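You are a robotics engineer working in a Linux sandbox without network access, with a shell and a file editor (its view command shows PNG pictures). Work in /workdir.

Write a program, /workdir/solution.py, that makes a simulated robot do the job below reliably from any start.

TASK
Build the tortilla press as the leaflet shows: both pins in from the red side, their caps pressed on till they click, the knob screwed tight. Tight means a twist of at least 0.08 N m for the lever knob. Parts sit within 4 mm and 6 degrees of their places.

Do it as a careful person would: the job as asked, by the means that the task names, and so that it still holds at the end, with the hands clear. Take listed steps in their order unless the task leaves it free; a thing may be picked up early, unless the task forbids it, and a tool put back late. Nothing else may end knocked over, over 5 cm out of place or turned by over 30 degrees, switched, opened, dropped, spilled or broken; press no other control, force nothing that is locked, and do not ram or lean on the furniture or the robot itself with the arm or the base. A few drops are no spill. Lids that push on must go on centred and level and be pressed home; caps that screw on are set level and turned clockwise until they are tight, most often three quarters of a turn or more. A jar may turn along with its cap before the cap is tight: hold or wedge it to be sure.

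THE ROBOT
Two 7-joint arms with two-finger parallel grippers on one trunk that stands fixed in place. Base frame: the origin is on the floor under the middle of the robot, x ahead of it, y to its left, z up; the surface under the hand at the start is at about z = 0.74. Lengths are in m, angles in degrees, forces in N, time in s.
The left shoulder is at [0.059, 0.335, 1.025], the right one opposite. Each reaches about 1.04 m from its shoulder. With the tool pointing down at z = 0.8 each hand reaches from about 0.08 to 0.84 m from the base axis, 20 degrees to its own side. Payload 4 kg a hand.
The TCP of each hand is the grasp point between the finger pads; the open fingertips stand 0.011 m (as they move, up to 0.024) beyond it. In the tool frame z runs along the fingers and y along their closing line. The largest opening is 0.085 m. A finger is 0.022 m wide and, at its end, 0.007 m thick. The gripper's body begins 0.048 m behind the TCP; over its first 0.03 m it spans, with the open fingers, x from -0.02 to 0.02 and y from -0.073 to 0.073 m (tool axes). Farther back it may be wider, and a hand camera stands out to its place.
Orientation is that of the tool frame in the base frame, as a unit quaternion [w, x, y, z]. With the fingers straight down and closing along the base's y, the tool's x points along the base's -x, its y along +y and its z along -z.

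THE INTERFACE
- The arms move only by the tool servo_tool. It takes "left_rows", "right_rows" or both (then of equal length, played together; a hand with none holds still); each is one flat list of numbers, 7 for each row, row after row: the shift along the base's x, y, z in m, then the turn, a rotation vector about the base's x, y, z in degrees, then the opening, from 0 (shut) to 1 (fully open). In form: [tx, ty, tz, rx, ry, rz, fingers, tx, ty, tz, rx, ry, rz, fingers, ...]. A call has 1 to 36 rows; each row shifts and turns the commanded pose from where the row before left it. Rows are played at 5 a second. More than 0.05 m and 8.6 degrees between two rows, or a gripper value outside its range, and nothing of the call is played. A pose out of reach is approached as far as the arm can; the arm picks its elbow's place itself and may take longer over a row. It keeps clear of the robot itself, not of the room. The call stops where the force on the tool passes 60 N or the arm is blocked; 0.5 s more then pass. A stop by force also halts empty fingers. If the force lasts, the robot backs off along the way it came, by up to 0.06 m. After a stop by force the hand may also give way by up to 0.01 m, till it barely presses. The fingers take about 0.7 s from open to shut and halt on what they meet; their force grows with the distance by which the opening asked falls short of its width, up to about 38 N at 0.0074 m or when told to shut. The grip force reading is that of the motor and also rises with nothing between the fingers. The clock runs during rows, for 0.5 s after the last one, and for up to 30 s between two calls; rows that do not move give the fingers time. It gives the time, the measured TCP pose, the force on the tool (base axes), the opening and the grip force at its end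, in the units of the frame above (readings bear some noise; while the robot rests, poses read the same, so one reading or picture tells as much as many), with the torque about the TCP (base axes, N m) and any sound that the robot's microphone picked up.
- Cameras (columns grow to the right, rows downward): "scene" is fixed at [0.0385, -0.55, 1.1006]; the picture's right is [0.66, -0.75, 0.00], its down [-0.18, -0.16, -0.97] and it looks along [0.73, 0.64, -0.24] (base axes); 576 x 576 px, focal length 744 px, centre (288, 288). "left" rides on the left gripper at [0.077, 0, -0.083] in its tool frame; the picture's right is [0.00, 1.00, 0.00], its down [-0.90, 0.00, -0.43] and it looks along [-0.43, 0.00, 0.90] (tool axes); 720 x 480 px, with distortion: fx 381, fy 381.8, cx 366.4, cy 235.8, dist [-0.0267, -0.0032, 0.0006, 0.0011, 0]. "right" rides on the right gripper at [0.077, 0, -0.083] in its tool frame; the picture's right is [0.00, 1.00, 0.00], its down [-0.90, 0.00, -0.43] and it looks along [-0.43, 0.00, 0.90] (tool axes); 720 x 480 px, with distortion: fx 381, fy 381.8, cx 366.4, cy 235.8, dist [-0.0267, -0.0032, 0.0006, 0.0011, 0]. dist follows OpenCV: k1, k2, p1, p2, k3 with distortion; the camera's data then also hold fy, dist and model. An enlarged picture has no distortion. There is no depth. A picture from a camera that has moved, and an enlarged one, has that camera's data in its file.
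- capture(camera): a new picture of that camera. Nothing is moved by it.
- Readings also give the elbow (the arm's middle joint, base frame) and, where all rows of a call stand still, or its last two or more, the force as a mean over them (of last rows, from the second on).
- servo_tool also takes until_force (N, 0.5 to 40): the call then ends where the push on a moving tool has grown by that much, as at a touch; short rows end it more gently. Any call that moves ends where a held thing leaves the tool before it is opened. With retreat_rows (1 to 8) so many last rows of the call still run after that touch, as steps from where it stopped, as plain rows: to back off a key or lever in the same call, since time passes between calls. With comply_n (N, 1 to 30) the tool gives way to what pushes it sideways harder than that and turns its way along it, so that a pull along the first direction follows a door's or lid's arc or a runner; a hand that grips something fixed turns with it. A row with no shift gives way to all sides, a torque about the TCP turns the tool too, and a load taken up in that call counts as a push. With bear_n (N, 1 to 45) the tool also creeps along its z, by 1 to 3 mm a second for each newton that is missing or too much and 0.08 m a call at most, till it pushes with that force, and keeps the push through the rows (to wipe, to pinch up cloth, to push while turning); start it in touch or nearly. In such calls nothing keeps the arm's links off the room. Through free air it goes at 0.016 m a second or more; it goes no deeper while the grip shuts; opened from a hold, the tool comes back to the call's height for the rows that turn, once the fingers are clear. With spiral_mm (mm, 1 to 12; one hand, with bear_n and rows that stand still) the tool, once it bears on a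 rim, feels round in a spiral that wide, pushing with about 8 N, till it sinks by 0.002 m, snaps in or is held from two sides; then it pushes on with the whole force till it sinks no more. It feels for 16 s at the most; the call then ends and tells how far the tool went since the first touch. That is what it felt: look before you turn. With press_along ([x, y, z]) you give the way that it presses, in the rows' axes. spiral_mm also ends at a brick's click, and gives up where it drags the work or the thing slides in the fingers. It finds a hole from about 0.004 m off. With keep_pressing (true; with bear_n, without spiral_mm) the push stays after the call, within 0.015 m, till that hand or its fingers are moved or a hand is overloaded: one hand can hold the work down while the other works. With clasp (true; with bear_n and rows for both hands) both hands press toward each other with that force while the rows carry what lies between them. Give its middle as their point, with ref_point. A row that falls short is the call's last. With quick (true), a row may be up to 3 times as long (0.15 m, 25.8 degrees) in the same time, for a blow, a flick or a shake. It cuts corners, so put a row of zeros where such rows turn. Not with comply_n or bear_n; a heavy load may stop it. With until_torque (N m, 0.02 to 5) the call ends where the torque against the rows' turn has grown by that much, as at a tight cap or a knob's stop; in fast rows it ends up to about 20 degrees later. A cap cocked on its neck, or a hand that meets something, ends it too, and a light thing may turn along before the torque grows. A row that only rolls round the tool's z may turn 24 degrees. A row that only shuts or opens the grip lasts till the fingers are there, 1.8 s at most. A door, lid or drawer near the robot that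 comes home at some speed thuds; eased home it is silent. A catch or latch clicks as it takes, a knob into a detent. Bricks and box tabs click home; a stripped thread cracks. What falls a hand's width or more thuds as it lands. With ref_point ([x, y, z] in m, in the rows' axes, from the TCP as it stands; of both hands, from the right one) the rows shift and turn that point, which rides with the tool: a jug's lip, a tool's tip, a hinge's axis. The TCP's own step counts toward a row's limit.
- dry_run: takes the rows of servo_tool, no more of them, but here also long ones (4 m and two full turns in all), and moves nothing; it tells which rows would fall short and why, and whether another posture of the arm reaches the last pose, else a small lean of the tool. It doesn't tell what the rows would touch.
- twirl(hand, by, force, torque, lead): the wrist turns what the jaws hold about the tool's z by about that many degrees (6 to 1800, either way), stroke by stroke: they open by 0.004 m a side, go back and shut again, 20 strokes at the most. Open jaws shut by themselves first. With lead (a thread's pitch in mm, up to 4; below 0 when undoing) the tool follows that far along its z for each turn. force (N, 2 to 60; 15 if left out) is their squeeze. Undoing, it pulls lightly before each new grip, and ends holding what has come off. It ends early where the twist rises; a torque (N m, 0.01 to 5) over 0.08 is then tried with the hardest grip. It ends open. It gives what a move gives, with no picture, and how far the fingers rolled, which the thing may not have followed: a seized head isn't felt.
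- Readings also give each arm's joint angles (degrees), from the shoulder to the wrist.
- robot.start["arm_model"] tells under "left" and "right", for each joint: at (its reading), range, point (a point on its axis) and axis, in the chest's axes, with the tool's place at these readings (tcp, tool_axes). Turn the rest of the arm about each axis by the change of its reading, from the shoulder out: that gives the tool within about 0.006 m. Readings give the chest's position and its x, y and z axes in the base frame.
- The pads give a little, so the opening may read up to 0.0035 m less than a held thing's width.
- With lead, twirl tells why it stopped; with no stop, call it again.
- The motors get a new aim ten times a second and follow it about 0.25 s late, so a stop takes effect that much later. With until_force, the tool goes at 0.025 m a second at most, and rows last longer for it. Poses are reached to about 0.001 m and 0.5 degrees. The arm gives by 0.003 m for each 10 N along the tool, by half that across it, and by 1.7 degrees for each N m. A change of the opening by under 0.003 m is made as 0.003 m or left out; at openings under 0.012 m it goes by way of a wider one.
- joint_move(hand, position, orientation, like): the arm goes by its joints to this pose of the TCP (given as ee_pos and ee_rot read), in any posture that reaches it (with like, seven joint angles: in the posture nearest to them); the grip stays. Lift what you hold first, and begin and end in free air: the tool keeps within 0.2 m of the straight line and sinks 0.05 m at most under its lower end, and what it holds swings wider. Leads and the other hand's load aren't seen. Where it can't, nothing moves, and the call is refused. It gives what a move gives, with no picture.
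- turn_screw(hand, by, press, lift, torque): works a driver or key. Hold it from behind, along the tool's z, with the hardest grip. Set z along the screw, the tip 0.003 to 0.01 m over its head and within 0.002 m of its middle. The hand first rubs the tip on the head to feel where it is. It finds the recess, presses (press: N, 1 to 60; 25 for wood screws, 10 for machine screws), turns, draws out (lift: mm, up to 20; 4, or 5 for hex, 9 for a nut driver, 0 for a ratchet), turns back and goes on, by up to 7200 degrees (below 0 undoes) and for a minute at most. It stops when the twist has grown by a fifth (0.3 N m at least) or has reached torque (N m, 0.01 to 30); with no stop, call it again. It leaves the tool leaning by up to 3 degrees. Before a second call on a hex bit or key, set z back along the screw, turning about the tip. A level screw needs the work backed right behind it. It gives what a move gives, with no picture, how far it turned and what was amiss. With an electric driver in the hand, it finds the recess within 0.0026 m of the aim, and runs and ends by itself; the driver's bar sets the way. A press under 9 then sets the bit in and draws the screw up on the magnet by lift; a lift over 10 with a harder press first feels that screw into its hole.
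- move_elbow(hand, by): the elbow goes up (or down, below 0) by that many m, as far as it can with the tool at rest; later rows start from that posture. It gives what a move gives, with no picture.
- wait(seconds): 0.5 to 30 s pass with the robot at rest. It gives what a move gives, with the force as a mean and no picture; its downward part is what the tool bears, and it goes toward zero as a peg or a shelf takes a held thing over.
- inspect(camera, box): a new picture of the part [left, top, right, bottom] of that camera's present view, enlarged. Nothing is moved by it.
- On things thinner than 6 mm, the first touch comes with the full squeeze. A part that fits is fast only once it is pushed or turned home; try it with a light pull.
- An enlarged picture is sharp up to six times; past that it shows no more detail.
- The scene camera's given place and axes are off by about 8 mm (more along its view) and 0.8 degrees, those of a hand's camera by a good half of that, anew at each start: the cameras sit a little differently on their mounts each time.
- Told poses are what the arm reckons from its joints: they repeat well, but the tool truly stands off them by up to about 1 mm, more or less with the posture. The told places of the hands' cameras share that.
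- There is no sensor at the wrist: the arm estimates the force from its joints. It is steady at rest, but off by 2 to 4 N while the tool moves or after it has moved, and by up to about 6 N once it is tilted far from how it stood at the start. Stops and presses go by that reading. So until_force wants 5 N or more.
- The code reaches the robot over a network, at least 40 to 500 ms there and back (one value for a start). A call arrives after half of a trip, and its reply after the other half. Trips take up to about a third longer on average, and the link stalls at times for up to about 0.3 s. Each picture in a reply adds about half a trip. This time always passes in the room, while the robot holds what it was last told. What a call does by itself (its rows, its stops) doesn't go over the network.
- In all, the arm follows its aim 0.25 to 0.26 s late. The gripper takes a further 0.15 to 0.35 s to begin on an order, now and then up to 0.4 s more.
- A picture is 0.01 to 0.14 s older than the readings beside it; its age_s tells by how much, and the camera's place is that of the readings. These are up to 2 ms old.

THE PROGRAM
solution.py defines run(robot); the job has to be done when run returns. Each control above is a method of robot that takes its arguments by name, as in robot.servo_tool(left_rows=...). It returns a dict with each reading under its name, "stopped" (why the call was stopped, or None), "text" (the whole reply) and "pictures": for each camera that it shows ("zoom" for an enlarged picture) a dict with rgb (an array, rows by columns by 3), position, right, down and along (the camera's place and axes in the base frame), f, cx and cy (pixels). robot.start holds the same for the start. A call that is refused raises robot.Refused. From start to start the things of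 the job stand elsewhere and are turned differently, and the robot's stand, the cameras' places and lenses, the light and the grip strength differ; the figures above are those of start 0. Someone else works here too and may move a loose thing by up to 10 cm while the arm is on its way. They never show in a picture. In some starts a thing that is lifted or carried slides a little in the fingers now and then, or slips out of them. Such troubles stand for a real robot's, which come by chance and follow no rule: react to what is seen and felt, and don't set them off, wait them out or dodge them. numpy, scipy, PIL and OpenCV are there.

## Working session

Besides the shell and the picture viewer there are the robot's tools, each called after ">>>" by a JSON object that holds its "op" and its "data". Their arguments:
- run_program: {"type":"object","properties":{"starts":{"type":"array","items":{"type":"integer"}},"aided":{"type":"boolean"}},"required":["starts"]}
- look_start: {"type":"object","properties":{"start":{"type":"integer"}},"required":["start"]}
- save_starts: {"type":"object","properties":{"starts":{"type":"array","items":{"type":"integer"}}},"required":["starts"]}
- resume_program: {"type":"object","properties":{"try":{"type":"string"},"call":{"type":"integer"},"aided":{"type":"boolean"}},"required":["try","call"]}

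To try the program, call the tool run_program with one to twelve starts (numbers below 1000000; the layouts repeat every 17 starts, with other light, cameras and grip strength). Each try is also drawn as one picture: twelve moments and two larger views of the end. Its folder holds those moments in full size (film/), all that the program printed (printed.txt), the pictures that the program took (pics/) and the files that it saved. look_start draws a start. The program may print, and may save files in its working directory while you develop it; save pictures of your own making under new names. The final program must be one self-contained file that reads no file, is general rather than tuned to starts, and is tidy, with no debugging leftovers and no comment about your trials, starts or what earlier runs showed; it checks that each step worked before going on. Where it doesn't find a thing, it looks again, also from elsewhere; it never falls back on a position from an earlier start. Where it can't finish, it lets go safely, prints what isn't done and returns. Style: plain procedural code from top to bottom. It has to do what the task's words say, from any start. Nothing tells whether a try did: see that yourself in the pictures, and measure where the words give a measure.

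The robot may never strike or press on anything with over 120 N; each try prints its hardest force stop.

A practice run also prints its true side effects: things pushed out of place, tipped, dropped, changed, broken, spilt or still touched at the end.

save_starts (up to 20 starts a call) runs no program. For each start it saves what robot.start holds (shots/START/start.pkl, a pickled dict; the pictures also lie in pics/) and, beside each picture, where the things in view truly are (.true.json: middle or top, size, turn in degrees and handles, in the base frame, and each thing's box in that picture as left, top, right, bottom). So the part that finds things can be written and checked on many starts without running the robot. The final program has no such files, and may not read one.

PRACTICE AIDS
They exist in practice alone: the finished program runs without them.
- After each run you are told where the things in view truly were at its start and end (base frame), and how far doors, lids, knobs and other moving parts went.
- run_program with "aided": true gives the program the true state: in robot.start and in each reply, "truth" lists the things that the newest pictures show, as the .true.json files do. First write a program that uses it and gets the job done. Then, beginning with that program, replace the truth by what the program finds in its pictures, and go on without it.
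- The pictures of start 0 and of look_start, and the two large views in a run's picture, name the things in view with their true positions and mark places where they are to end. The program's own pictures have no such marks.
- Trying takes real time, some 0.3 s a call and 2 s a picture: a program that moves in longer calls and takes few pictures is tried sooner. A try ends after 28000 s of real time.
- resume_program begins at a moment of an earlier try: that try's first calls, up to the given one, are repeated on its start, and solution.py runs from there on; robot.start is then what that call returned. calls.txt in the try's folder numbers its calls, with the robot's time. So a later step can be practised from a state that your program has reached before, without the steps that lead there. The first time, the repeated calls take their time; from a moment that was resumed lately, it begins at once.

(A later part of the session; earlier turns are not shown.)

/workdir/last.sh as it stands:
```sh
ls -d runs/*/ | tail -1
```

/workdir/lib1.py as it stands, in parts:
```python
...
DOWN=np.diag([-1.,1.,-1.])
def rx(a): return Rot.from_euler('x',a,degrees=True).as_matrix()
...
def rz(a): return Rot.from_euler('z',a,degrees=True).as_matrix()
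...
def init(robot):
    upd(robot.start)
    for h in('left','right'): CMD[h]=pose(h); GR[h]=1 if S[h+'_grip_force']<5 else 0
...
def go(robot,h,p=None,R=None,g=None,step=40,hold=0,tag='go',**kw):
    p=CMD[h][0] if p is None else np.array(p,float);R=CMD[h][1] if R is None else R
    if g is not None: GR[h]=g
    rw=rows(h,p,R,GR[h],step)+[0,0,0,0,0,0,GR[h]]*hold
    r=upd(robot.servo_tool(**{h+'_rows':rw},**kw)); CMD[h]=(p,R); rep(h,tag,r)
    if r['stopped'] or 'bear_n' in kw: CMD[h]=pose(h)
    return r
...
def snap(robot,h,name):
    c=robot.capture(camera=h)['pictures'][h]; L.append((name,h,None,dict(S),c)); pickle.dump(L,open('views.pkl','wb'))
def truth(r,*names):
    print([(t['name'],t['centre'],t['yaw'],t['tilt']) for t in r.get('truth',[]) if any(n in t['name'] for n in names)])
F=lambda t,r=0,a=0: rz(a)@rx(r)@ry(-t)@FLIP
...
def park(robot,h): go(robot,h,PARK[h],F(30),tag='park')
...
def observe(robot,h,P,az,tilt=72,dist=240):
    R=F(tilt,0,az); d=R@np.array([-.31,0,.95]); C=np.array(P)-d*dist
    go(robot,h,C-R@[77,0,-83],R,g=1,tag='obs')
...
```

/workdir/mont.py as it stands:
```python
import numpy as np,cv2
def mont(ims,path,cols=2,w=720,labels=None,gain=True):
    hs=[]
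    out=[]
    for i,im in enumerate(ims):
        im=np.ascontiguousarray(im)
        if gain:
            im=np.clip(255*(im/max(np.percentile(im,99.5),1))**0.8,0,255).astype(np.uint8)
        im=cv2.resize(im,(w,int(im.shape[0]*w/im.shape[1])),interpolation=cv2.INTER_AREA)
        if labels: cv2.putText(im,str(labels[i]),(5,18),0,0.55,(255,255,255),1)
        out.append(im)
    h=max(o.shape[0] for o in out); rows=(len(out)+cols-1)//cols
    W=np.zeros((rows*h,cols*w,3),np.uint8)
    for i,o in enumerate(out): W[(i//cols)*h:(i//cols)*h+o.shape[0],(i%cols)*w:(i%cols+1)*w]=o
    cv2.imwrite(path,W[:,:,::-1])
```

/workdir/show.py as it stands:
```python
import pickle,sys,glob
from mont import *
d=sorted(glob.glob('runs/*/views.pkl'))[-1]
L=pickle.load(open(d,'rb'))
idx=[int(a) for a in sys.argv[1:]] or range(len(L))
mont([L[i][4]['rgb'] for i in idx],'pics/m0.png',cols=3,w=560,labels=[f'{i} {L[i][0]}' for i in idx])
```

```bash
cd /workdir; awk 'NR>4' $(sh last.sh)printed.txt | grep -v "^park" | awk '{ if (NR>38 || /push|touch|stop|^\[|obs/) print }' | head -48 | cut -c1-200; python3 show.py 3 7 14 15 17 18 19 20 22 23 24 25
```

```text
obs l [641.8 274.3 847.3] err [0.7 0.1 0.4] [ 0.3 -0.1 -0.1] F [-0.4, 0.3, 1.1] w 0.0853 0.0  
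obs l [599.8 274.3 847.3] err [ 0.8 -0.1  0.6] [ 0.1 -0.2 -0.2] F [0.2, 1.6, 1.1] w 0.0853 0.1  
go r [725.9 -28.  844.2] err [-0.1  0.3  6.6] [-0.   0.   0.1] F [-0.8, 1.0, 1.1] w 0.032 40.9 stopped in row 9 (right hand): the force on the tool changed by as much as was asked; the commanded pose 
go r [683.9 -28.  871.2] err [-0.4 -0.4 -0.1] [-0.  -0.1  0.2] F [-0.3, 1.7, 0.3] w 0.032 41.0  
obs l [599.8  78.3 847.3] err [ 0.3 -0.3  1.4] [-0.1 -0.4  0.2] F [-0.1, 2.8, 1.5] w 0.0853 0.0  
go r [683.9 -28.  844.2] err [0.4 0.  2.7] [-0.1 -0.1  0.1] F [-0.7, -0.2, 3.9] w 0.032 40.6  
go r [683.9 -28.  844.2] err [ 0.2 -0.8 -0.3] [-0.1 -0.1  0.1] F [0.1, 0.5, 0.8] w 0.0507 0.1  
go r [683.9 -28.  914.2] err [ 0.1 -0.5 -0.6] [-0.1 -0.1  0.1] F [-0.2, -0.6, -0.5] w 0.0507 0.2  
[('press base', [0.71, 0.07, 0.761], -90.0, 0), ('short press post', [0.689, 0.168, 0.789], -90.0, 0), ('short press post', [0.731, 0.168, 0.789], -90.0, 0), ('tall press post', [0.689, -0.028, 0.804]
go l [725.  316.5 873.7] err [-0.1  0.6  1.2] [-0.  -0.  -0.2] F [0.5, 1.9, 0.7] w 0.0473 0.1  
go l [725.  316.5 793.7] err [ 2.  -0.2 24.5] [0.1 0.3 0.1] F [-6.0, 1.8, 29.9] w 0.0493 8.0  
go l [725.  316.5 793.7] err [ 5.9  0.1 27.7] [ 0.4 -1.7  0.3] F [-4.4, 1.4, 33.3] w 0.0 30.7  
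go l [725.  316.5 813.7] err [3.3 0.6 8.1] [ 0.2 -1.   0.2] F [-1.0, 1.5, 1.7] w 0.0 30.7 stopped in row 4 (left hand): the held thing left the tool; the commanded pose is now the measured one ['stopp
go l [725.  316.5 883.7] err [-0.1  0.1 -0.2] [0. 0. 0.] F [-0.2, 2.2, -0.1] w 0.0 31.1  
go l [710.   81.5 883.7] err [ 0.2 -0.6 -0.3] [0. 0. 0.] F [1.5, 1.6, 0.7] w 0.0 30.5  
go l [710.   81.5 871.7] err [ 0.  -0.1 -0. ] [-0.2  0.   0.1] F [0.3, 1.2, 0.8] w 0.0 30.2  
obs r [569.6  64.6 874.1] err [ 0.5 -0.9  1.3] [ 0.  -0.2  0.1] F [1.1, -1.2, -1.4] w 0.0853 0.2  
go l [710.   81.5 816.7] err [-0.3 -0.4  0.2] [-0.2  0.   0.1] F [-0.9, 0.6, 1.7] w 0.0 30.0  
go l [710.   81.5 816.7] err [-0.2 -0.4  0.5] [-0.2  0.   0.1] F [-0.8, 0.8, 1.4] w 0.0469 0.1  
go l [710.   81.5 886.7] err [ 0.1 -0.8  0.6] [-0.2 -0.2  0.1] F [-0.1, 1.8, 0.1] w 0.0469 0.2  
[('press base', [0.71, 0.07, 0.761], -90.0, 0), ('press plate', [0.724, 0.309, 0.772], -92.0, 0)]
go l [ 554.8 -121.   859. ] err [0.8 0.1 0.2] [-0.1  0.2 -0.1] F [0.1, -0.8, 1.0] w 0.0381 0.1  
go l [ 554.8 -121.   779. ] err [ 1.  -0.3  1.3] [-0.1  0.2 -0.1] F [0.4, 1.7, 1.0] w 0.0381 0.1  
go l [ 554.8 -121.   779. ] err [ 1.  -0.3  1.2] [-0.1  0.2 -0.1] F [0.7, 1.8, 0.9] w 0.0201 41.1  
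go l [ 554.8 -121.   799. ] err [ 0.7 -0.9  0.7] [-0.1  0.2 -0.1] F [-0.1, 1.1, -1.4] w 0.0201 40.4  
go l [ 554.8 -121.   839. ] err [ 0.6 -0.6  0.6] [ 0.1 -0.  -0.1] F [-1.1, -0.2, -0.4] w 0.0201 40.6  
go l [570. 168. 837.] err [ 0.5 -0.7  0.6] [ 0.1  0.1 -0.1] F [0.5, 1.0, 0.4] w 0.0201 40.8  
go l [572. 168. 817.] err [ 0.9 -0.5  1.3] [ 0.1  0.1 -0.1] F [1.6, 0.8, -1.4] w 0.0201 40.9  
obs r [590.6  47.9 850.3] err [ 1.7  0.5 -0. ] [0.4 0.2 0.1] F [-0.1, -1.2, -0.6] w 0.0853 0.1  
go l [585. 168. 817.] err [ 0.4 -0.3  1.1] [-0.   0.1  0. ] F [-0.5, 1.3, -2.1] w 0.0201 40.4  
go l [600. 168. 817.] err [ 1.  -1.1  1.6] [ 0.1  0.1 -0.1] F [0.4, 1.1, -1.8] w 0.0201 41.4  
go l [620. 168. 817.] err [ 1.8 -0.7  1.1] [ 0.1  0.1 -0.1] F [-0.7, -0.3, -0.8] w 0.0201 40.8  
go l [645. 168. 817.] err [ 1.4 -1.2  1.1] [-0.   0.1  0. ] F [0.7, 2.5, -0.2] w 0.0201 40.5  
go l [655. 168. 817.] err [ 1.  -0.9  1.2] [-0.   0.1  0. ] F [-0.4, 3.2, -1.1] w 0.0201 40.8  
go l [655. 168. 817.] err [ 1.4 -0.9  1.4] [ 0.1  0.1 -0.1] F [-0.5, 2.7, -1.6] w 0.0384 0.1  
go l [625. 168. 867.] err [ 0.9 -0.1  1.6] [ 0.1  0.1 -0.1] F [1.3, 0.4, -2.0] w 0.0384 0.1  
[('press base', [0.71, 0.07, 0.761], -90.0, 0), ('press plate', [0.724, 0.309, 0.772], -92.0, 0), ('hinge pin', [0.709, 0.168, 0.807], -90.0, 90), ('hinge pin', [0.611, -0.176, 0.77], -90.0, 90), ('pi
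```

View /workdir/pics/m0.png

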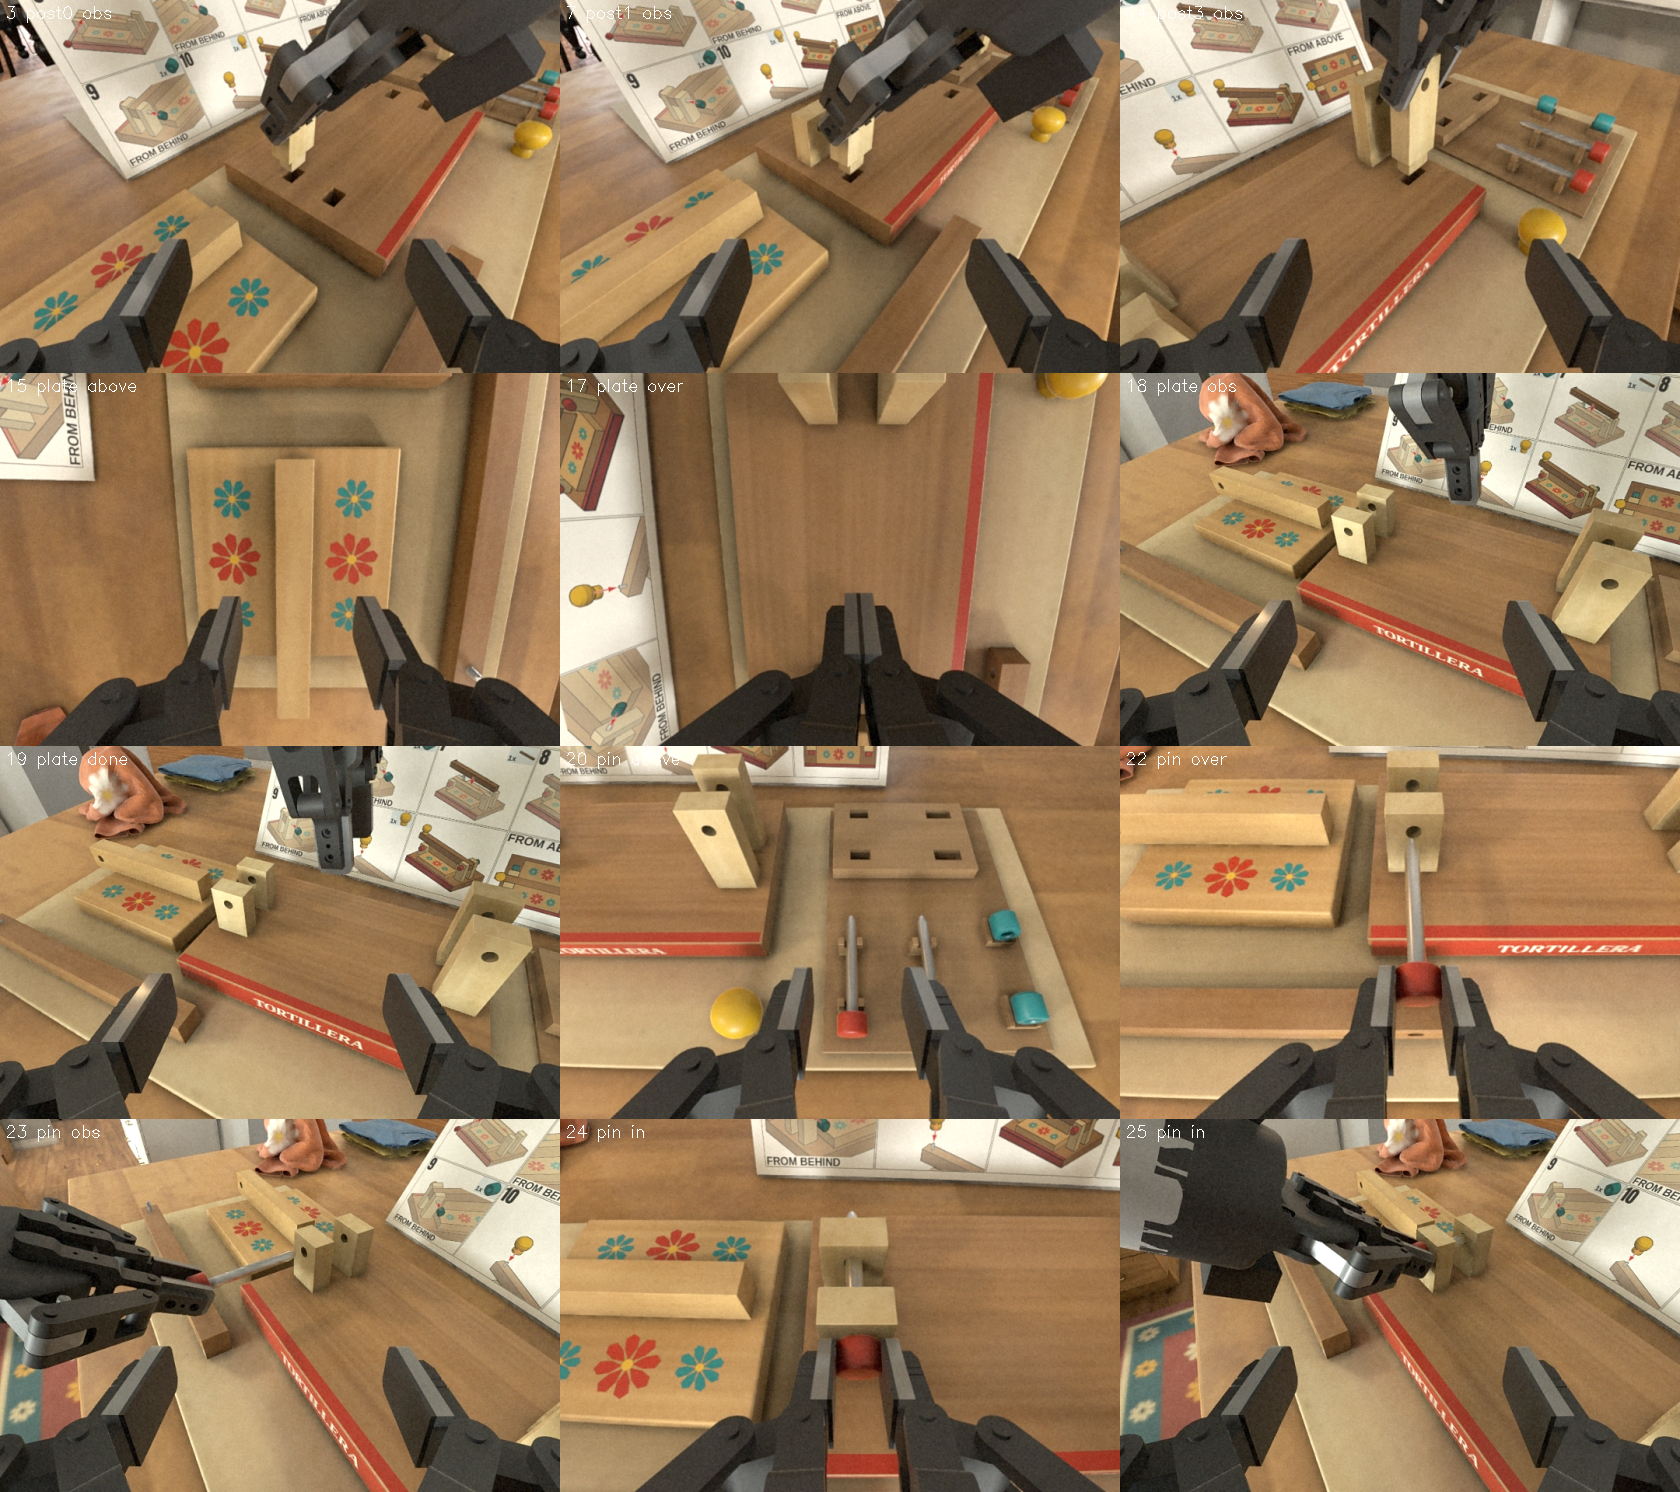

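```bash
cd /workdir; sed -n 62,74p runs/006_start1/calls.txt; cat lib1.py > solution.py; cat >> solution.py <<'E'
def run(robot):
    init(robot);h='left';GR[h]=.55
    truth(robot.capture(camera='left'),'plate')
    for i in range(4):
        go(robot,h,CMD[h][0]+[0,0,-12]);truth(robot.capture(camera='left'),'plate')
E
```

```text
62 131.6 s servo_tool
63 133.1 s servo_tool
64 135.2 s servo_tool
65 138.6 s servo_tool
66 139.0 s capture
67 142.3 s servo_tool
68 146.0 s servo_tool
69 146.5 s capture
70 149.0 s servo_tool
71 151.1 s servo_tool
72 151.6 s capture
73 154.1 s servo_tool
74 155.6 s servo_tool
```

>>> {"op": "resume_program", "data": {"try": "runs/006_start1", "call": 66, "aided": true}}

```text
start 1: the program ran to its end; ended at 148 s after 9 calls; force stops 0; side effects: none; picture: runs/007_start1/film.png
truly, at the start (base frame, m): press base middle [0.71, 0.07, 0.761], turned -90.0 degrees; short press post middle [0.78, -0.13, 0.785], turned -90.0 degrees; short press post middle [0.725, -0.13, 0.785], turned -90.0 degrees; tall press post middle [0.78, -0.21, 0.8], turned -90.0 degrees; tall press post middle [0.725, -0.21, 0.8], turned -90.0 degrees; press plate middle [0.725, 0.326, 0.772], turned -90.0 degrees; press lever middle [0.59, 0.282, 0.766], turned -90.0 degrees; hinge pin middle [0.61, -0.121, 0.77], turned -90.0 degrees; hinge pin middle [0.61, -0.176, 0.77], turned -90.0 degrees; pin cap middle [0.649, -0.241, 0.768], turned -90.0 degrees; pin cap middle [0.584, -0.241, 0.768], turned -90.0 degrees; lever knob middle [0.58, -0.045, 0.766], turned -90.0 degrees; parts holder middle [0.68, -0.18, 0.76], turned -90.0 degrees; press kit board middle [0.68, 0.07, 0.744], turned -90.0 degrees
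truly, at the end (base frame, m): press base middle [0.71, 0.07, 0.761], turned -90.0 degrees; short press post middle [0.689, 0.168, 0.789], turned -90.0 degrees; short press post middle [0.731, 0.168, 0.789], turned -90.0 degrees; tall press post middle [0.689, -0.028, 0.804], turned -90.0 degrees; tall press post middle [0.731, -0.028, 0.804], turned -90.0 degrees; press plate middle [0.725, 0.327, 0.772], turned -90.0 degrees; press lever middle [0.59, 0.282, 0.766], turned -90.0 degrees; hinge pin middle [0.61, -0.121, 0.77], turned -90.0 degrees; hinge pin middle [0.61, -0.176, 0.77], turned -90.0 degrees; pin cap middle [0.649, -0.241, 0.768], turned -90.0 degrees; pin cap middle [0.584, -0.241, 0.768], turned -90.0 degrees; lever knob middle [0.58, -0.045, 0.766], turned -90.0 degrees; press kit board middle [0.68, 0.07, 0.744], turned -90.0 degrees; parts holder middle [0.68, -0.18, 0.76], turned -90.0 degrees; press leaflet middle [0.96, 0.041, 0.873], turned -93.0 degrees
[('press plate', [0.725, 0.327, 0.772], -90.0, 0)]
go l [480.4 330.2 989.5] err [-0.6  0.3 -0.5] [ 0.   0.  -0.1] F [1.5, 1.4, -0.5] w 0.0473 0.2  
[('press plate', [0.725, 0.327, 0.772], -90.0, 0)]
go l [480.4 330.2 977.5] err [-0.6 -0.8 -0.8] [-0.1  0.1 -0. ] F [0.5, 1.5, -0.4] w 0.0473 0.1  
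[('press plate', [0.725, 0.327, 0.772], -90.0, 0)]
go l [480.4 330.2 965.5] err [-0.3 -0.6 -0.2] [-0.1 -0.  -0.1] F [-0.3, 1.8, 0.2] w 0.0473 0.1  
[('press plate', [0.725, 0.327, 0.772], -90.0, 0)]
go l [480.4 330.2 953.5] err [-0.4 -0.3  0. ] [-0.1  0.1 -0.1] F [-1.0, 2.3, 0.5] w 0.0473 0.0  
[('press plate', [0.725, 0.327, 0.772], -90.0, 0)]
```

```bash
cd /workdir; cat $(sh last.sh)printed.txt | cut -c1-200;  sed -n 50,68p runs/006_start1/calls.txt | tr '\n' ';'; python3 -c "
import pickle;from mont import *
L=pickle.load(open('runs/006_start1/views.pkl','rb'))
print([(l[0],l[3]['clock']) for l in L[13:18]])
for l in L[13:18]: print([(t['centre'],t['yaw']) for t in l[3]['truth'] if 'plate' in t['name']])
mont([L[i][4]['rgb'] for i in (15,16)],'pics/m0.png',w=560)"
```

```text
[('press plate', [0.725, 0.327, 0.772], -90.0, 0)]
go l [480.4 330.2 989.5] err [-0.6  0.3 -0.5] [ 0.   0.  -0.1] F [1.5, 1.4, -0.5] w 0.0473 0.2  
[('press plate', [0.725, 0.327, 0.772], -90.0, 0)]
go l [480.4 330.2 977.5] err [-0.6 -0.8 -0.8] [-0.1  0.1 -0. ] F [0.5, 1.5, -0.4] w 0.0473 0.1  
[('press plate', [0.725, 0.327, 0.772], -90.0, 0)]
go l [480.4 330.2 965.5] err [-0.3 -0.6 -0.2] [-0.1 -0.  -0.1] F [-0.3, 1.8, 0.2] w 0.0473 0.1  
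[('press plate', [0.725, 0.327, 0.772], -90.0, 0)]
go l [480.4 330.2 953.5] err [-0.4 -0.3  0. ] [-0.1  0.1 -0.1] F [-1.0, 2.3, 0.5] w 0.0473 0.0  
[('press plate', [0.725, 0.327, 0.772], -90.0, 0)]
50 110.4 s servo_tool;51 110.8 s capture;52 113.8 s servo_tool;53 116.0 s servo_tool;54 116.5 s capture;55 118.5 s servo_tool;56 119.8 s servo_tool;57 122.1 s servo_tool;58 123.8 s servo_tool;59 124.3 s capture;60 128.1 s servo_tool;61 128.5 s capture;62 131.6 s servo_tool;63 133.1 s servo_tool;64 135.2 s servo_tool;65 138.6 s servo_tool;66 139.0 s capture;67 142.3 s servo_tool;68 146.0 s servo_tool;[('post3 over', 123.8), ('post3 obs', 128.1), ('plate above', 146.0), ('plate grip', 151.1), ('plate over', 159.6)]
[([0.725, 0.327, 0.772], -90.0)]
[([0.725, 0.327, 0.772], -90.0)]
[([0.725, 0.327, 0.772], -90.0)]
[([0.724, 0.309, 0.772], -92.0)]
[([0.724, 0.309, 0.772], -92.0)]
```

View /workdir/pics/m0.png

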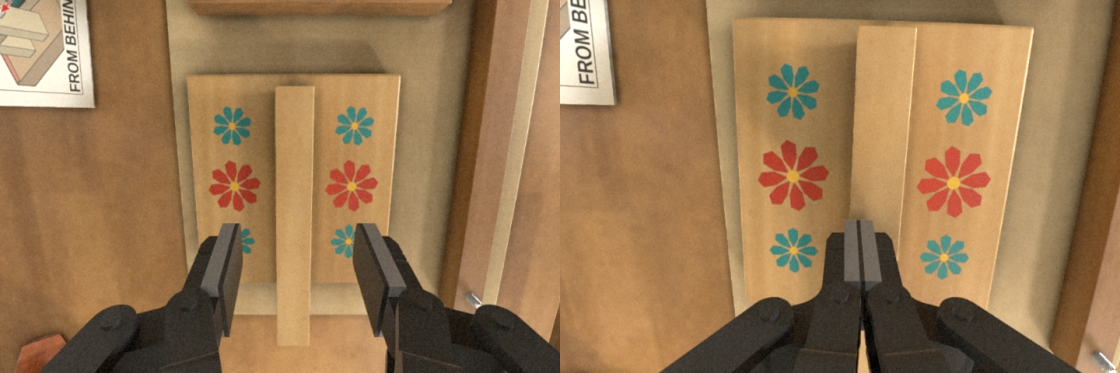

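>>> {"op": "resume_program", "data": {"try": "runs/006_start1", "call": 69, "aided": true}}

```text
start 1: the program ran to its end; ended at 155 s after 9 calls; force stops 0; side effects: none; picture: runs/008_start1/film.png
truly, at the start (base frame, m): press base middle [0.71, 0.07, 0.761], turned -90.0 degrees; short press post middle [0.78, -0.13, 0.785], turned -90.0 degrees; short press post middle [0.725, -0.13, 0.785], turned -90.0 degrees; tall press post middle [0.78, -0.21, 0.8], turned -90.0 degrees; tall press post middle [0.725, -0.21, 0.8], turned -90.0 degrees; press plate middle [0.725, 0.326, 0.772], turned -90.0 degrees; press lever middle [0.59, 0.282, 0.766], turned -90.0 degrees; hinge pin middle [0.61, -0.121, 0.77], turned -90.0 degrees; hinge pin middle [0.61, -0.176, 0.77], turned -90.0 degrees; pin cap middle [0.649, -0.241, 0.768], turned -90.0 degrees; pin cap middle [0.584, -0.241, 0.768], turned -90.0 degrees; lever knob middle [0.58, -0.045, 0.766], turned -90.0 degrees; parts holder middle [0.68, -0.18, 0.76], turned -90.0 degrees; press kit board middle [0.68, 0.07, 0.744], turned -90.0 degrees
truly, at the end (base frame, m): press base middle [0.71, 0.07, 0.761], turned -90.0 degrees; short press post middle [0.689, 0.168, 0.789], turned -90.0 degrees; short press post middle [0.731, 0.168, 0.789], turned -90.0 degrees; tall press post middle [0.689, -0.028, 0.804], turned -90.0 degrees; tall press post middle [0.731, -0.028, 0.804], turned -90.0 degrees; press plate middle [0.7, 0.309, 0.772], turned -89.0 degrees; press lever middle [0.59, 0.282, 0.766], turned -90.0 degrees; hinge pin middle [0.61, -0.121, 0.77], turned -90.0 degrees; hinge pin middle [0.61, -0.176, 0.77], turned -90.0 degrees; pin cap middle [0.649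, -0.241, 0.768], turned -90.0 degrees; pin cap middle [0.584, -0.241, 0.768], turned -90.0 degrees; lever knob middle [0.58, -0.045, 0.766], turned -90.0 degrees; press kit board middle [0.68, 0.07, 0.744], turned -90.0 degrees; orange t-shirt middle [0.907, 0.555, 0.773], its own corners (two of the hem, then the upper outer ends) [[0.941, 0.457, 0.743], [0.947, 0.545, 0.741], [0.981, 0.622, 0.744], [0.813, 0.519, 0.741]], the middle of its top edge [0.867, 0.648, 0.751], 23% lying open; press leaflet middle [0.96, 0.041, 0.873], turned -93.0 degrees; parts holder middle [0.68, -0.18, 0.76], turned -90.0 degrees
[('press plate', [0.725, 0.327, 0.772], -90.0, 0)]
go l [724.7 317.1 863. ] err [ 0.3 -0.1 -0.1] [0. 0. 0.] F [-0.5, 2.9, 1.5] w 0.0473 0.2  
[('press plate', [0.725, 0.327, 0.772], -90.0, 0)]
go l [724.7 317.1 851. ] err [ 0.7 -0.4  0.4] [-0.1 -0.1  0. ] F [0.7, 2.3, 2.3] w 0.0473 0.1  
[('press plate', [0.7, 0.309, 0.772], -89.0, 0)]
go l [724.7 317.1 839. ] err [ 0.1  0.4 -0.1] [-0.1 -0.1  0. ] F [-0.6, 2.8, 2.1] w 0.0473 0.1  
[('press plate', [0.7, 0.309, 0.772], -89.0, 0)]
go l [724.7 317.1 827. ] err [0.3 0.2 0.8] [0. 0. 0.] F [0.1, 1.7, 1.5] w 0.0473 0.0  
[('press plate', [0.7, 0.309, 0.772], -89.0, 0)]
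```

```bash
cd /workdir
tail -3 runs/008_start1/calls.txt; cat lib1.py > solution.py; cat >> solution.py <<'E'
def run(robot):
    init(robot);h='left';GR[h]=.55
    R=rx(-12)@rz(90)@DOWN;G=np.array([700.3,309-16.5+4,782.])-R[:,2]*12
    go(robot,h,G+[0,0,40],R,g=.55);snap(robot,h,'plate above');go(robot,h,G,step=15);go(robot,h,g=0);snap(robot,h,'plate grip')
    go(robot,h,G+[0,0,20],step=5);go(robot,h,G+[0,0,90]);T=np.array([710,79,808.])-R[:,2]*12
    go(robot,h,T+[0,0,64]);go(robot,h,T+[0,0,52],hold=2);snap(robot,h,'plate over')
    observe(robot,'right',[710,130,820],25,dist=260);snap(robot,'right','plate obs')
    truth(robot.capture(camera='right'),'plate','base')
    go(robot,h,T+[0,0,-3],step=4,until_force=10);go(robot,h,g=.55);go(robot,h,CMD[h][0]+[0,0,70]);snap(robot,'right','plate done');park(robot,'right')
    truth(robot.capture(camera='scene'),'plate','base')
    R=F(55);G=np.array([579.8-25,-121,779.])
    go(robot,h,G+[0,0,80],R,g=.45);snap(robot,h,'pin above');go(robot,h,G,step=15);go(robot,h,g=0);snap(robot,h,'pin grip')
    go(robot,h,G+[0,0,20],step=5);go(robot,h,G+[0,0,60]);T=G+[680-579.8,168+121,38]
    go(robot,h,T+[-85,0,20]);go(robot,h,T+[-83,0,0],hold=2);snap(robot,h,'pin over')
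    for x in(-70,-55,-35,-10,0):
        go(robot,h,T+[x,0,0],step=3,until_force=8)
    snap(robot,h,'pin in')
    go(robot,h,g=.45);go(robot,h,CMD[h][0]+[-30,0,50])
    truth(robot.capture(camera='scene'),'plate','base','pin')
    R=F(25);G=np.array([575.3+1,-241,768.])+[11.5,0,16]+[-5,0,0]
    go(robot,h,[560,0,930],R);go(robot,h,G+[0,0,80],R,g=.4);snap(robot,h,'cap above');go(robot,h,G,step=10,until_force=8);go(robot,h,g=0);snap(robot,h,'cap grip')
    go(robot,h,G+[0,0,20],step=5);go(robot,h,G+[0,0,130]);T=G+[740-575.3,168+241,39.3]
    go(robot,h,[600,168,920]);go(robot,h,T+[22,0,60]);go(robot,h,T+[22,0,0],step=10,hold=2);snap(robot,h,'cap over')
    R=F(70);B=np.array([666,168,807.5])-R[:,2]*24-[3,0,0]
    go(robot,'right',B+[-60,0,15],R,g=0);snap(robot,'right','cap obs');go(robot,'right',B+[-3,0,0],step=10);snap(robot,'right','back')
    truth(robot.capture(camera='scene'),'plate','base','pin')
E
```

```text
76 153.1 s capture
77 154.5 s servo_tool
78 155.0 s capture
```

>>> {"op": "resume_program", "data": {"try": "runs/008_start1", "call": 78, "aided": true}}

```text
start 1: the program ran to its end; ended at 257 s after 55 calls; force stops 0; side effects: none; picture: runs/009_start1/film.png
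truly, at the start (base frame, m): press base middle [0.71, 0.07, 0.761], turned -90.0 degrees; short press post middle [0.78, -0.13, 0.785], turned -90.0 degrees; short press post middle [0.725, -0.13, 0.785], turned -90.0 degrees; tall press post middle [0.78, -0.21, 0.8], turned -90.0 degrees; tall press post middle [0.725, -0.21, 0.8], turned -90.0 degrees; press plate middle [0.725, 0.326, 0.772], turned -90.0 degrees; press lever middle [0.59, 0.282, 0.766], turned -90.0 degrees; hinge pin middle [0.61, -0.121, 0.77], turned -90.0 degrees; hinge pin middle [0.61, -0.176, 0.77], turned -90.0 degrees; pin cap middle [0.649, -0.241, 0.768], turned -90.0 degrees; pin cap middle [0.584, -0.241, 0.768], turned -90.0 degrees; lever knob middle [0.58, -0.045, 0.766], turned -90.0 degrees; parts holder middle [0.68, -0.18, 0.76], turned -90.0 degrees; press kit board middle [0.68, 0.07, 0.744], turned -90.0 degrees
truly, at the end (base frame, m): press base middle [0.71, 0.07, 0.761], turned -90.0 degrees; short press post middle [0.689, 0.168, 0.789], turned -91.0 degrees; short press post middle [0.732, 0.168, 0.79], turned -90.0 degrees; tall press post middle [0.689, -0.028, 0.804], turned -90.0 degrees; tall press post middle [0.731, -0.028, 0.804], turned -90.0 degrees; press plate middle [0.712, 0.091, 0.798], turned -90.0 degrees; press lever middle [0.59, 0.282, 0.766], turned -90.0 degrees; hinge pin middle [0.71, 0.167, 0.808], turned -90.0 degrees; hinge pin middle [0.611, -0.176, 0.77], turned -90.0 degrees; pin cap middle [0.649, -0.241, 0.768], turned -90.0 degrees; pin cap middle [0.584, -0.241, 0.768], turned -90.0 degrees; lever knob middle [0.58, -0.045, 0.766], turned -90.0 degrees; press kit board middle [0.68, 0.07, 0.744], turned -90.0 degrees; press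 leaflet middle [0.96, 0.041, 0.873], turned -93.0 degrees; parts holder middle [0.68, -0.18, 0.76], turned -90.0 degrees; orange t-shirt middle [0.907, 0.555, 0.773], its own corners (two of the hem, then the upper outer ends) [[0.941, 0.457, 0.743], [0.947, 0.545, 0.741], [0.981, 0.622, 0.744], [0.813, 0.519, 0.741]], the middle of its top edge [0.867, 0.648, 0.751], 23% lying open
1 40.7  
go l [570. 168. 837.] err [ 0.  -0.8  0.3] [-0.3 -0.1 -0.2] F [0.9, -0.5, -0.3] w 0.0197 40.9  
go l [572. 168. 817.] err [ 1.  -0.1  0.7] [-0.2 -0.2 -0.1] F [0.0, 1.2, -0.7] w 0.0197 40.4  
go l [585. 168. 817.] err [0.7 0.1 0.6] [-0.3 -0.3 -0. ] F [0.0, 0.8, -0.9] w 0.0197 40.6  
go l [600. 168. 817.] err [ 1.  -0.3  0.6] [-0.2 -0.2 -0.1] F [1.0, 1.2, -1.3] w 0.0197 40.5  
go l [620. 168. 817.] err [ 1.5 -1.   0.7] [-0.2 -0.2 -0.1] F [-0.2, 0.9, -0.7] w 0.0197 40.8  
go l [645. 168. 817.] err [ 1.5 -0.4  0.5] [-0.2 -0.2 -0.1] F [1.3, 1.2, 0.5] w 0.0197 41.0  
go l [655. 168. 817.] err [ 0.9 -0.2  0.8] [-0.2 -0.2 -0.1] F [-1.4, 1.2, -0.1] w 0.0197 40.9  
go l [655. 168. 817.] err [ 1.  -0.3  0.9] [-0.2 -0.2 -0.1] F [-1.1, 1.5, -0.6] w 0.0384 0.1  
go l [625. 168. 867.] err [ 0.7 -0.1  1.3] [-0.3 -0.2 -0.2] F [0.2, 1.1, 0.1] w 0.0384 0.0  
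[('press base', [0.71, 0.07, 0.761], -90.0, 0), ('press plate', [0.712, 0.091, 0.798], -90.0, 0), ('hinge pin', [0.71, 0.167, 0.808], -90.0, 89), ('hinge pin', [0.611, -0.176, 0.77], -90.0, 90), ('pin cap', [0.649, -0.241, 0.768], -90.0, 90), ('pin cap', [0.584, -0.241, 0.768], -90.0, 90)]
go l [560.   0. 930.] err [1.9 0.2 0.8] [-0.2 -0.3 -0. ] F [-0.2, 1.8, 1.5] w 0.0384 0.0  
go l [ 582.8 -241.   864. ] err [ 0.1 10.4  4. ] [-0.2 -0.3 -0. ] F [-0.9, 2.5, 1.5] w 0.0343 0.0  
go l [ 582.8 -241.   784. ] err [ 0.1 10.7 82.8] [-0.2 -0.3 -0. ] F [-1.6, 3.4, 1.6] w 0.0343 0.0  
go l [ 582.8 -241.   784. ] err [ 0.2 10.7 82.8] [-0.2 -0.3 -0. ] F [-1.6, 3.5, 1.6] w 0.0 29.1  
go l [ 582.8 -241.   804. ] err [-0.3 10.4 83.6] [-0.2 -0.3 -0. ] F [0.0, 1.0, -0.5] w 0.0 29.0  
go l [ 582.8 -241.   914. ] err [-0.3  9.6 82.8] [-0.2 -0.3 -0. ] F [0.5, 3.1, -0.3] w 0.0 29.2  
go l [600. 168. 920.] err [ 1.4  8.7 83.2] [-0.2 -0.3 -0. ] F [-0.7, 2.1, 0.7] w 0.0 29.1  
go l [769.5 168.  883.3] err [ 1.1  9.8 83.2] [-0.2 -0.3 -0. ] F [0.9, 2.1, 0.6] w 0.0 29.1  
go l [769.5 168.  823.3] err [ 1.3 10.1 83.3] [-0.2 -0.3 -0. ] F [-0.7, 0.2, -0.1] w 0.0 28.9  
go r [580.4 168.  830.7] err [ 0.6  0.  -1. ] [ 0.   0.2 -0.4] F [1.3, -1.3, 0.1] w 0.0 32.6  
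go r [637.4 168.  815.7] err [ 1.2 -0.2 -0.8] [-0.1  0.2 -0.3] F [0.3, -0.7, 0.5] w 0.0 32.7  
[('press base', [0.71, 0.07, 0.761], -90.0, 0), ('press plate', [0.712, 0.091, 0.798], -90.0, 0), ('hinge pin', [0.71, 0.167, 0.808], -90.0, 89), ('hinge pin', [0.611, -0.176, 0.77], -90.0, 90), ('pin cap', [0.649, -0.241, 0.768], -90.0, 90), ('pin cap', [0.584, -0.241, 0.768], -90.0, 90)]
```

```bash
cd /workdir; cat $(sh last.sh)printed.txt | cut -c1-250 | head -32; python3 show.py 2 3 4 7 8 9 10 11 12 13
```

```text
go l [700.3 299.  833.7] err [0.4 0.2 0.3] [ 0.2 -0.3 -0. ] F [2.3, 4.5, 0.8] w 0.0473 0.0  
go l [700.3 299.  793.7] err [ 0.1 -0.3 -0. ] [-0.  -0.2 -0.1] F [-0.5, 3.3, 1.8] w 0.0473 0.0  
go l [700.3 299.  793.7] err [ 0.1 -0.2  0.4] [-0.  -0.2  0. ] F [0.2, 2.0, 1.2] w 0.0221 41.3  
go l [700.3 299.  813.7] err [ 0.1 -0.1  0.2] [-0.  -0.2 -0.1] F [0.5, 2.4, -2.4] w 0.0221 40.9  
go l [700.3 299.  883.7] err [-0.2 -0.5 -0.5] [-0.  -0.2 -0.1] F [1.1, 1.0, -0.5] w 0.0221 40.7  
go l [710.   81.5 883.7] err [ 0.2 -0.2 -0.7] [ 0.1 -0.2  0. ] F [1.0, 1.7, -3.6] w 0.0221 40.9  
go l [710.   81.5 871.7] err [0.1 0.3 0.3] [-0.  -0.2 -0.1] F [-0.1, 1.9, -2.9] w 0.0221 41.1  
obs r [569.6  64.6 874.1] err [ 0.3 -0.9  0.5] [-0.1  0.3 -0.4] F [1.2, -1.4, -0.7] w 0.0853 0.1  
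[('press base', [0.71, 0.07, 0.761], -90.0, 0), ('press plate', [0.71, 0.092, 0.85], -90.0, 0)]
go l [710.   81.5 816.7] err [ 0.1 -0.2 46.6] [ 0.1 -0.3 -0.1] F [-1.4, 2.9, -1.7] w 0.0221 41.1 stopped in row 5 (left hand): the force on the tool changed by as much as was asked; the commanded pose now lies on the row's line, as far along as the t
go l [710.1  81.3 863.3] err [-0.2  0.6  0.7] [0. 0. 0.] F [-1.0, 1.5, 0.6] w 0.0462 0.0  
go l [710.1  81.3 933.3] err [0.  0.4 0.2] [-0.3  0.3  0.1] F [-0.6, 3.1, -0.7] w 0.0462 0.0  
park r [ 480. -330. 1000.] err [ 0.9 -0.6 -0.3] [-0.2  0.2 -0.2] F [-0.8, 0.5, 0.6] w 0.0853 0.0  
[('press base', [0.71, 0.07, 0.761], -90.0, 0), ('press plate', [0.712, 0.09, 0.798], -90.0, 0)]
go l [ 554.8 -121.   859. ] err [0.7 0.7 0. ] [-0.2 -0.2 -0.1] F [2.0, 1.7, -0.4] w 0.0384 0.0  
go l [ 554.8 -121.   779. ] err [ 0.8 -0.3  0.8] [-0.2 -0.2 -0.1] F [0.6, 1.0, 0.4] w 0.0384 0.1  
go l [ 554.8 -121.   779. ] err [ 0.9 -0.3  0.8] [-0.2 -0.2 -0.1] F [0.6, 0.6, 0.4] w 0.0201 40.3  
go l [ 554.8 -121.   799. ] err [-0.2 -0.4  1.6] [-0.2 -0.2 -0.1] F [0.8, 1.4, -1.4] w 0.0201 40.6  
go l [ 554.8 -121.   839. ] err [ 0.5 -0.9  0.2] [-0.1 -0.2 -0.1] F [0.3, 0.4, -0.6] w 0.0201 40.7  
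go l [570. 168. 837.] err [ 0.  -0.8  0.3] [-0.3 -0.1 -0.2] F [0.9, -0.5, -0.3] w 0.0197 40.9  
go l [572. 168. 817.] err [ 1.  -0.1  0.7] [-0.2 -0.2 -0.1] F [0.0, 1.2, -0.7] w 0.0197 40.4  
go l [585. 168. 817.] err [0.7 0.1 0.6] [-0.3 -0.3 -0. ] F [0.0, 0.8, -0.9] w 0.0197 40.6  
go l [600. 168. 817.] err [ 1.  -0.3  0.6] [-0.2 -0.2 -0.1] F [1.0, 1.2, -1.3] w 0.0197 40.5  
go l [620. 168. 817.] err [ 1.5 -1.   0.7] [-0.2 -0.2 -0.1] F [-0.2, 0.9, -0.7] w 0.0197 40.8  
go l [645. 168. 817.] err [ 1.5 -0.4  0.5] [-0.2 -0.2 -0.1] F [1.3, 1.2, 0.5] w 0.0197 41.0  
go l [655. 168. 817.] err [ 0.9 -0.2  0.8] [-0.2 -0.2 -0.1] F [-1.4, 1.2, -0.1] w 0.0197 40.9  
go l [655. 168. 817.] err [ 1.  -0.3  0.9] [-0.2 -0.2 -0.1] F [-1.1, 1.5, -0.6] w 0.0384 0.1  
go l [625. 168. 867.] err [ 0.7 -0.1  1.3] [-0.3 -0.2 -0.2] F [0.2, 1.1, 0.1] w 0.0384 0.0  
[('press base', [0.71, 0.07, 0.761], -90.0, 0), ('press plate', [0.712, 0.091, 0.798], -90.0, 0), ('hinge pin', [0.71, 0.167, 0.808], -90.0, 89), ('hinge pin', [0.611, -0.176, 0.77], -90.0, 90), ('pin cap', [0.649, -0.241, 0.768], -90.0, 90), ('pin c
go l [560.   0. 930.] err [1.9 0.2 0.8] [-0.2 -0.3 -0. ] F [-0.2, 1.8, 1.5] w 0.0384 0.0  
go l [ 582.8 -241.   864. ] err [ 0.1 10.4  4. ] [-0.2 -0.3 -0. ] F [-0.9, 2.5, 1.5] w 0.0343 0.0  
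go l [ 582.8 -241.   784. ] err [ 0.1 10.7 82.8] [-0.2 -0.3 -0. ] F [-1.6, 3.4, 1.6] w 0.0343 0.0  
```

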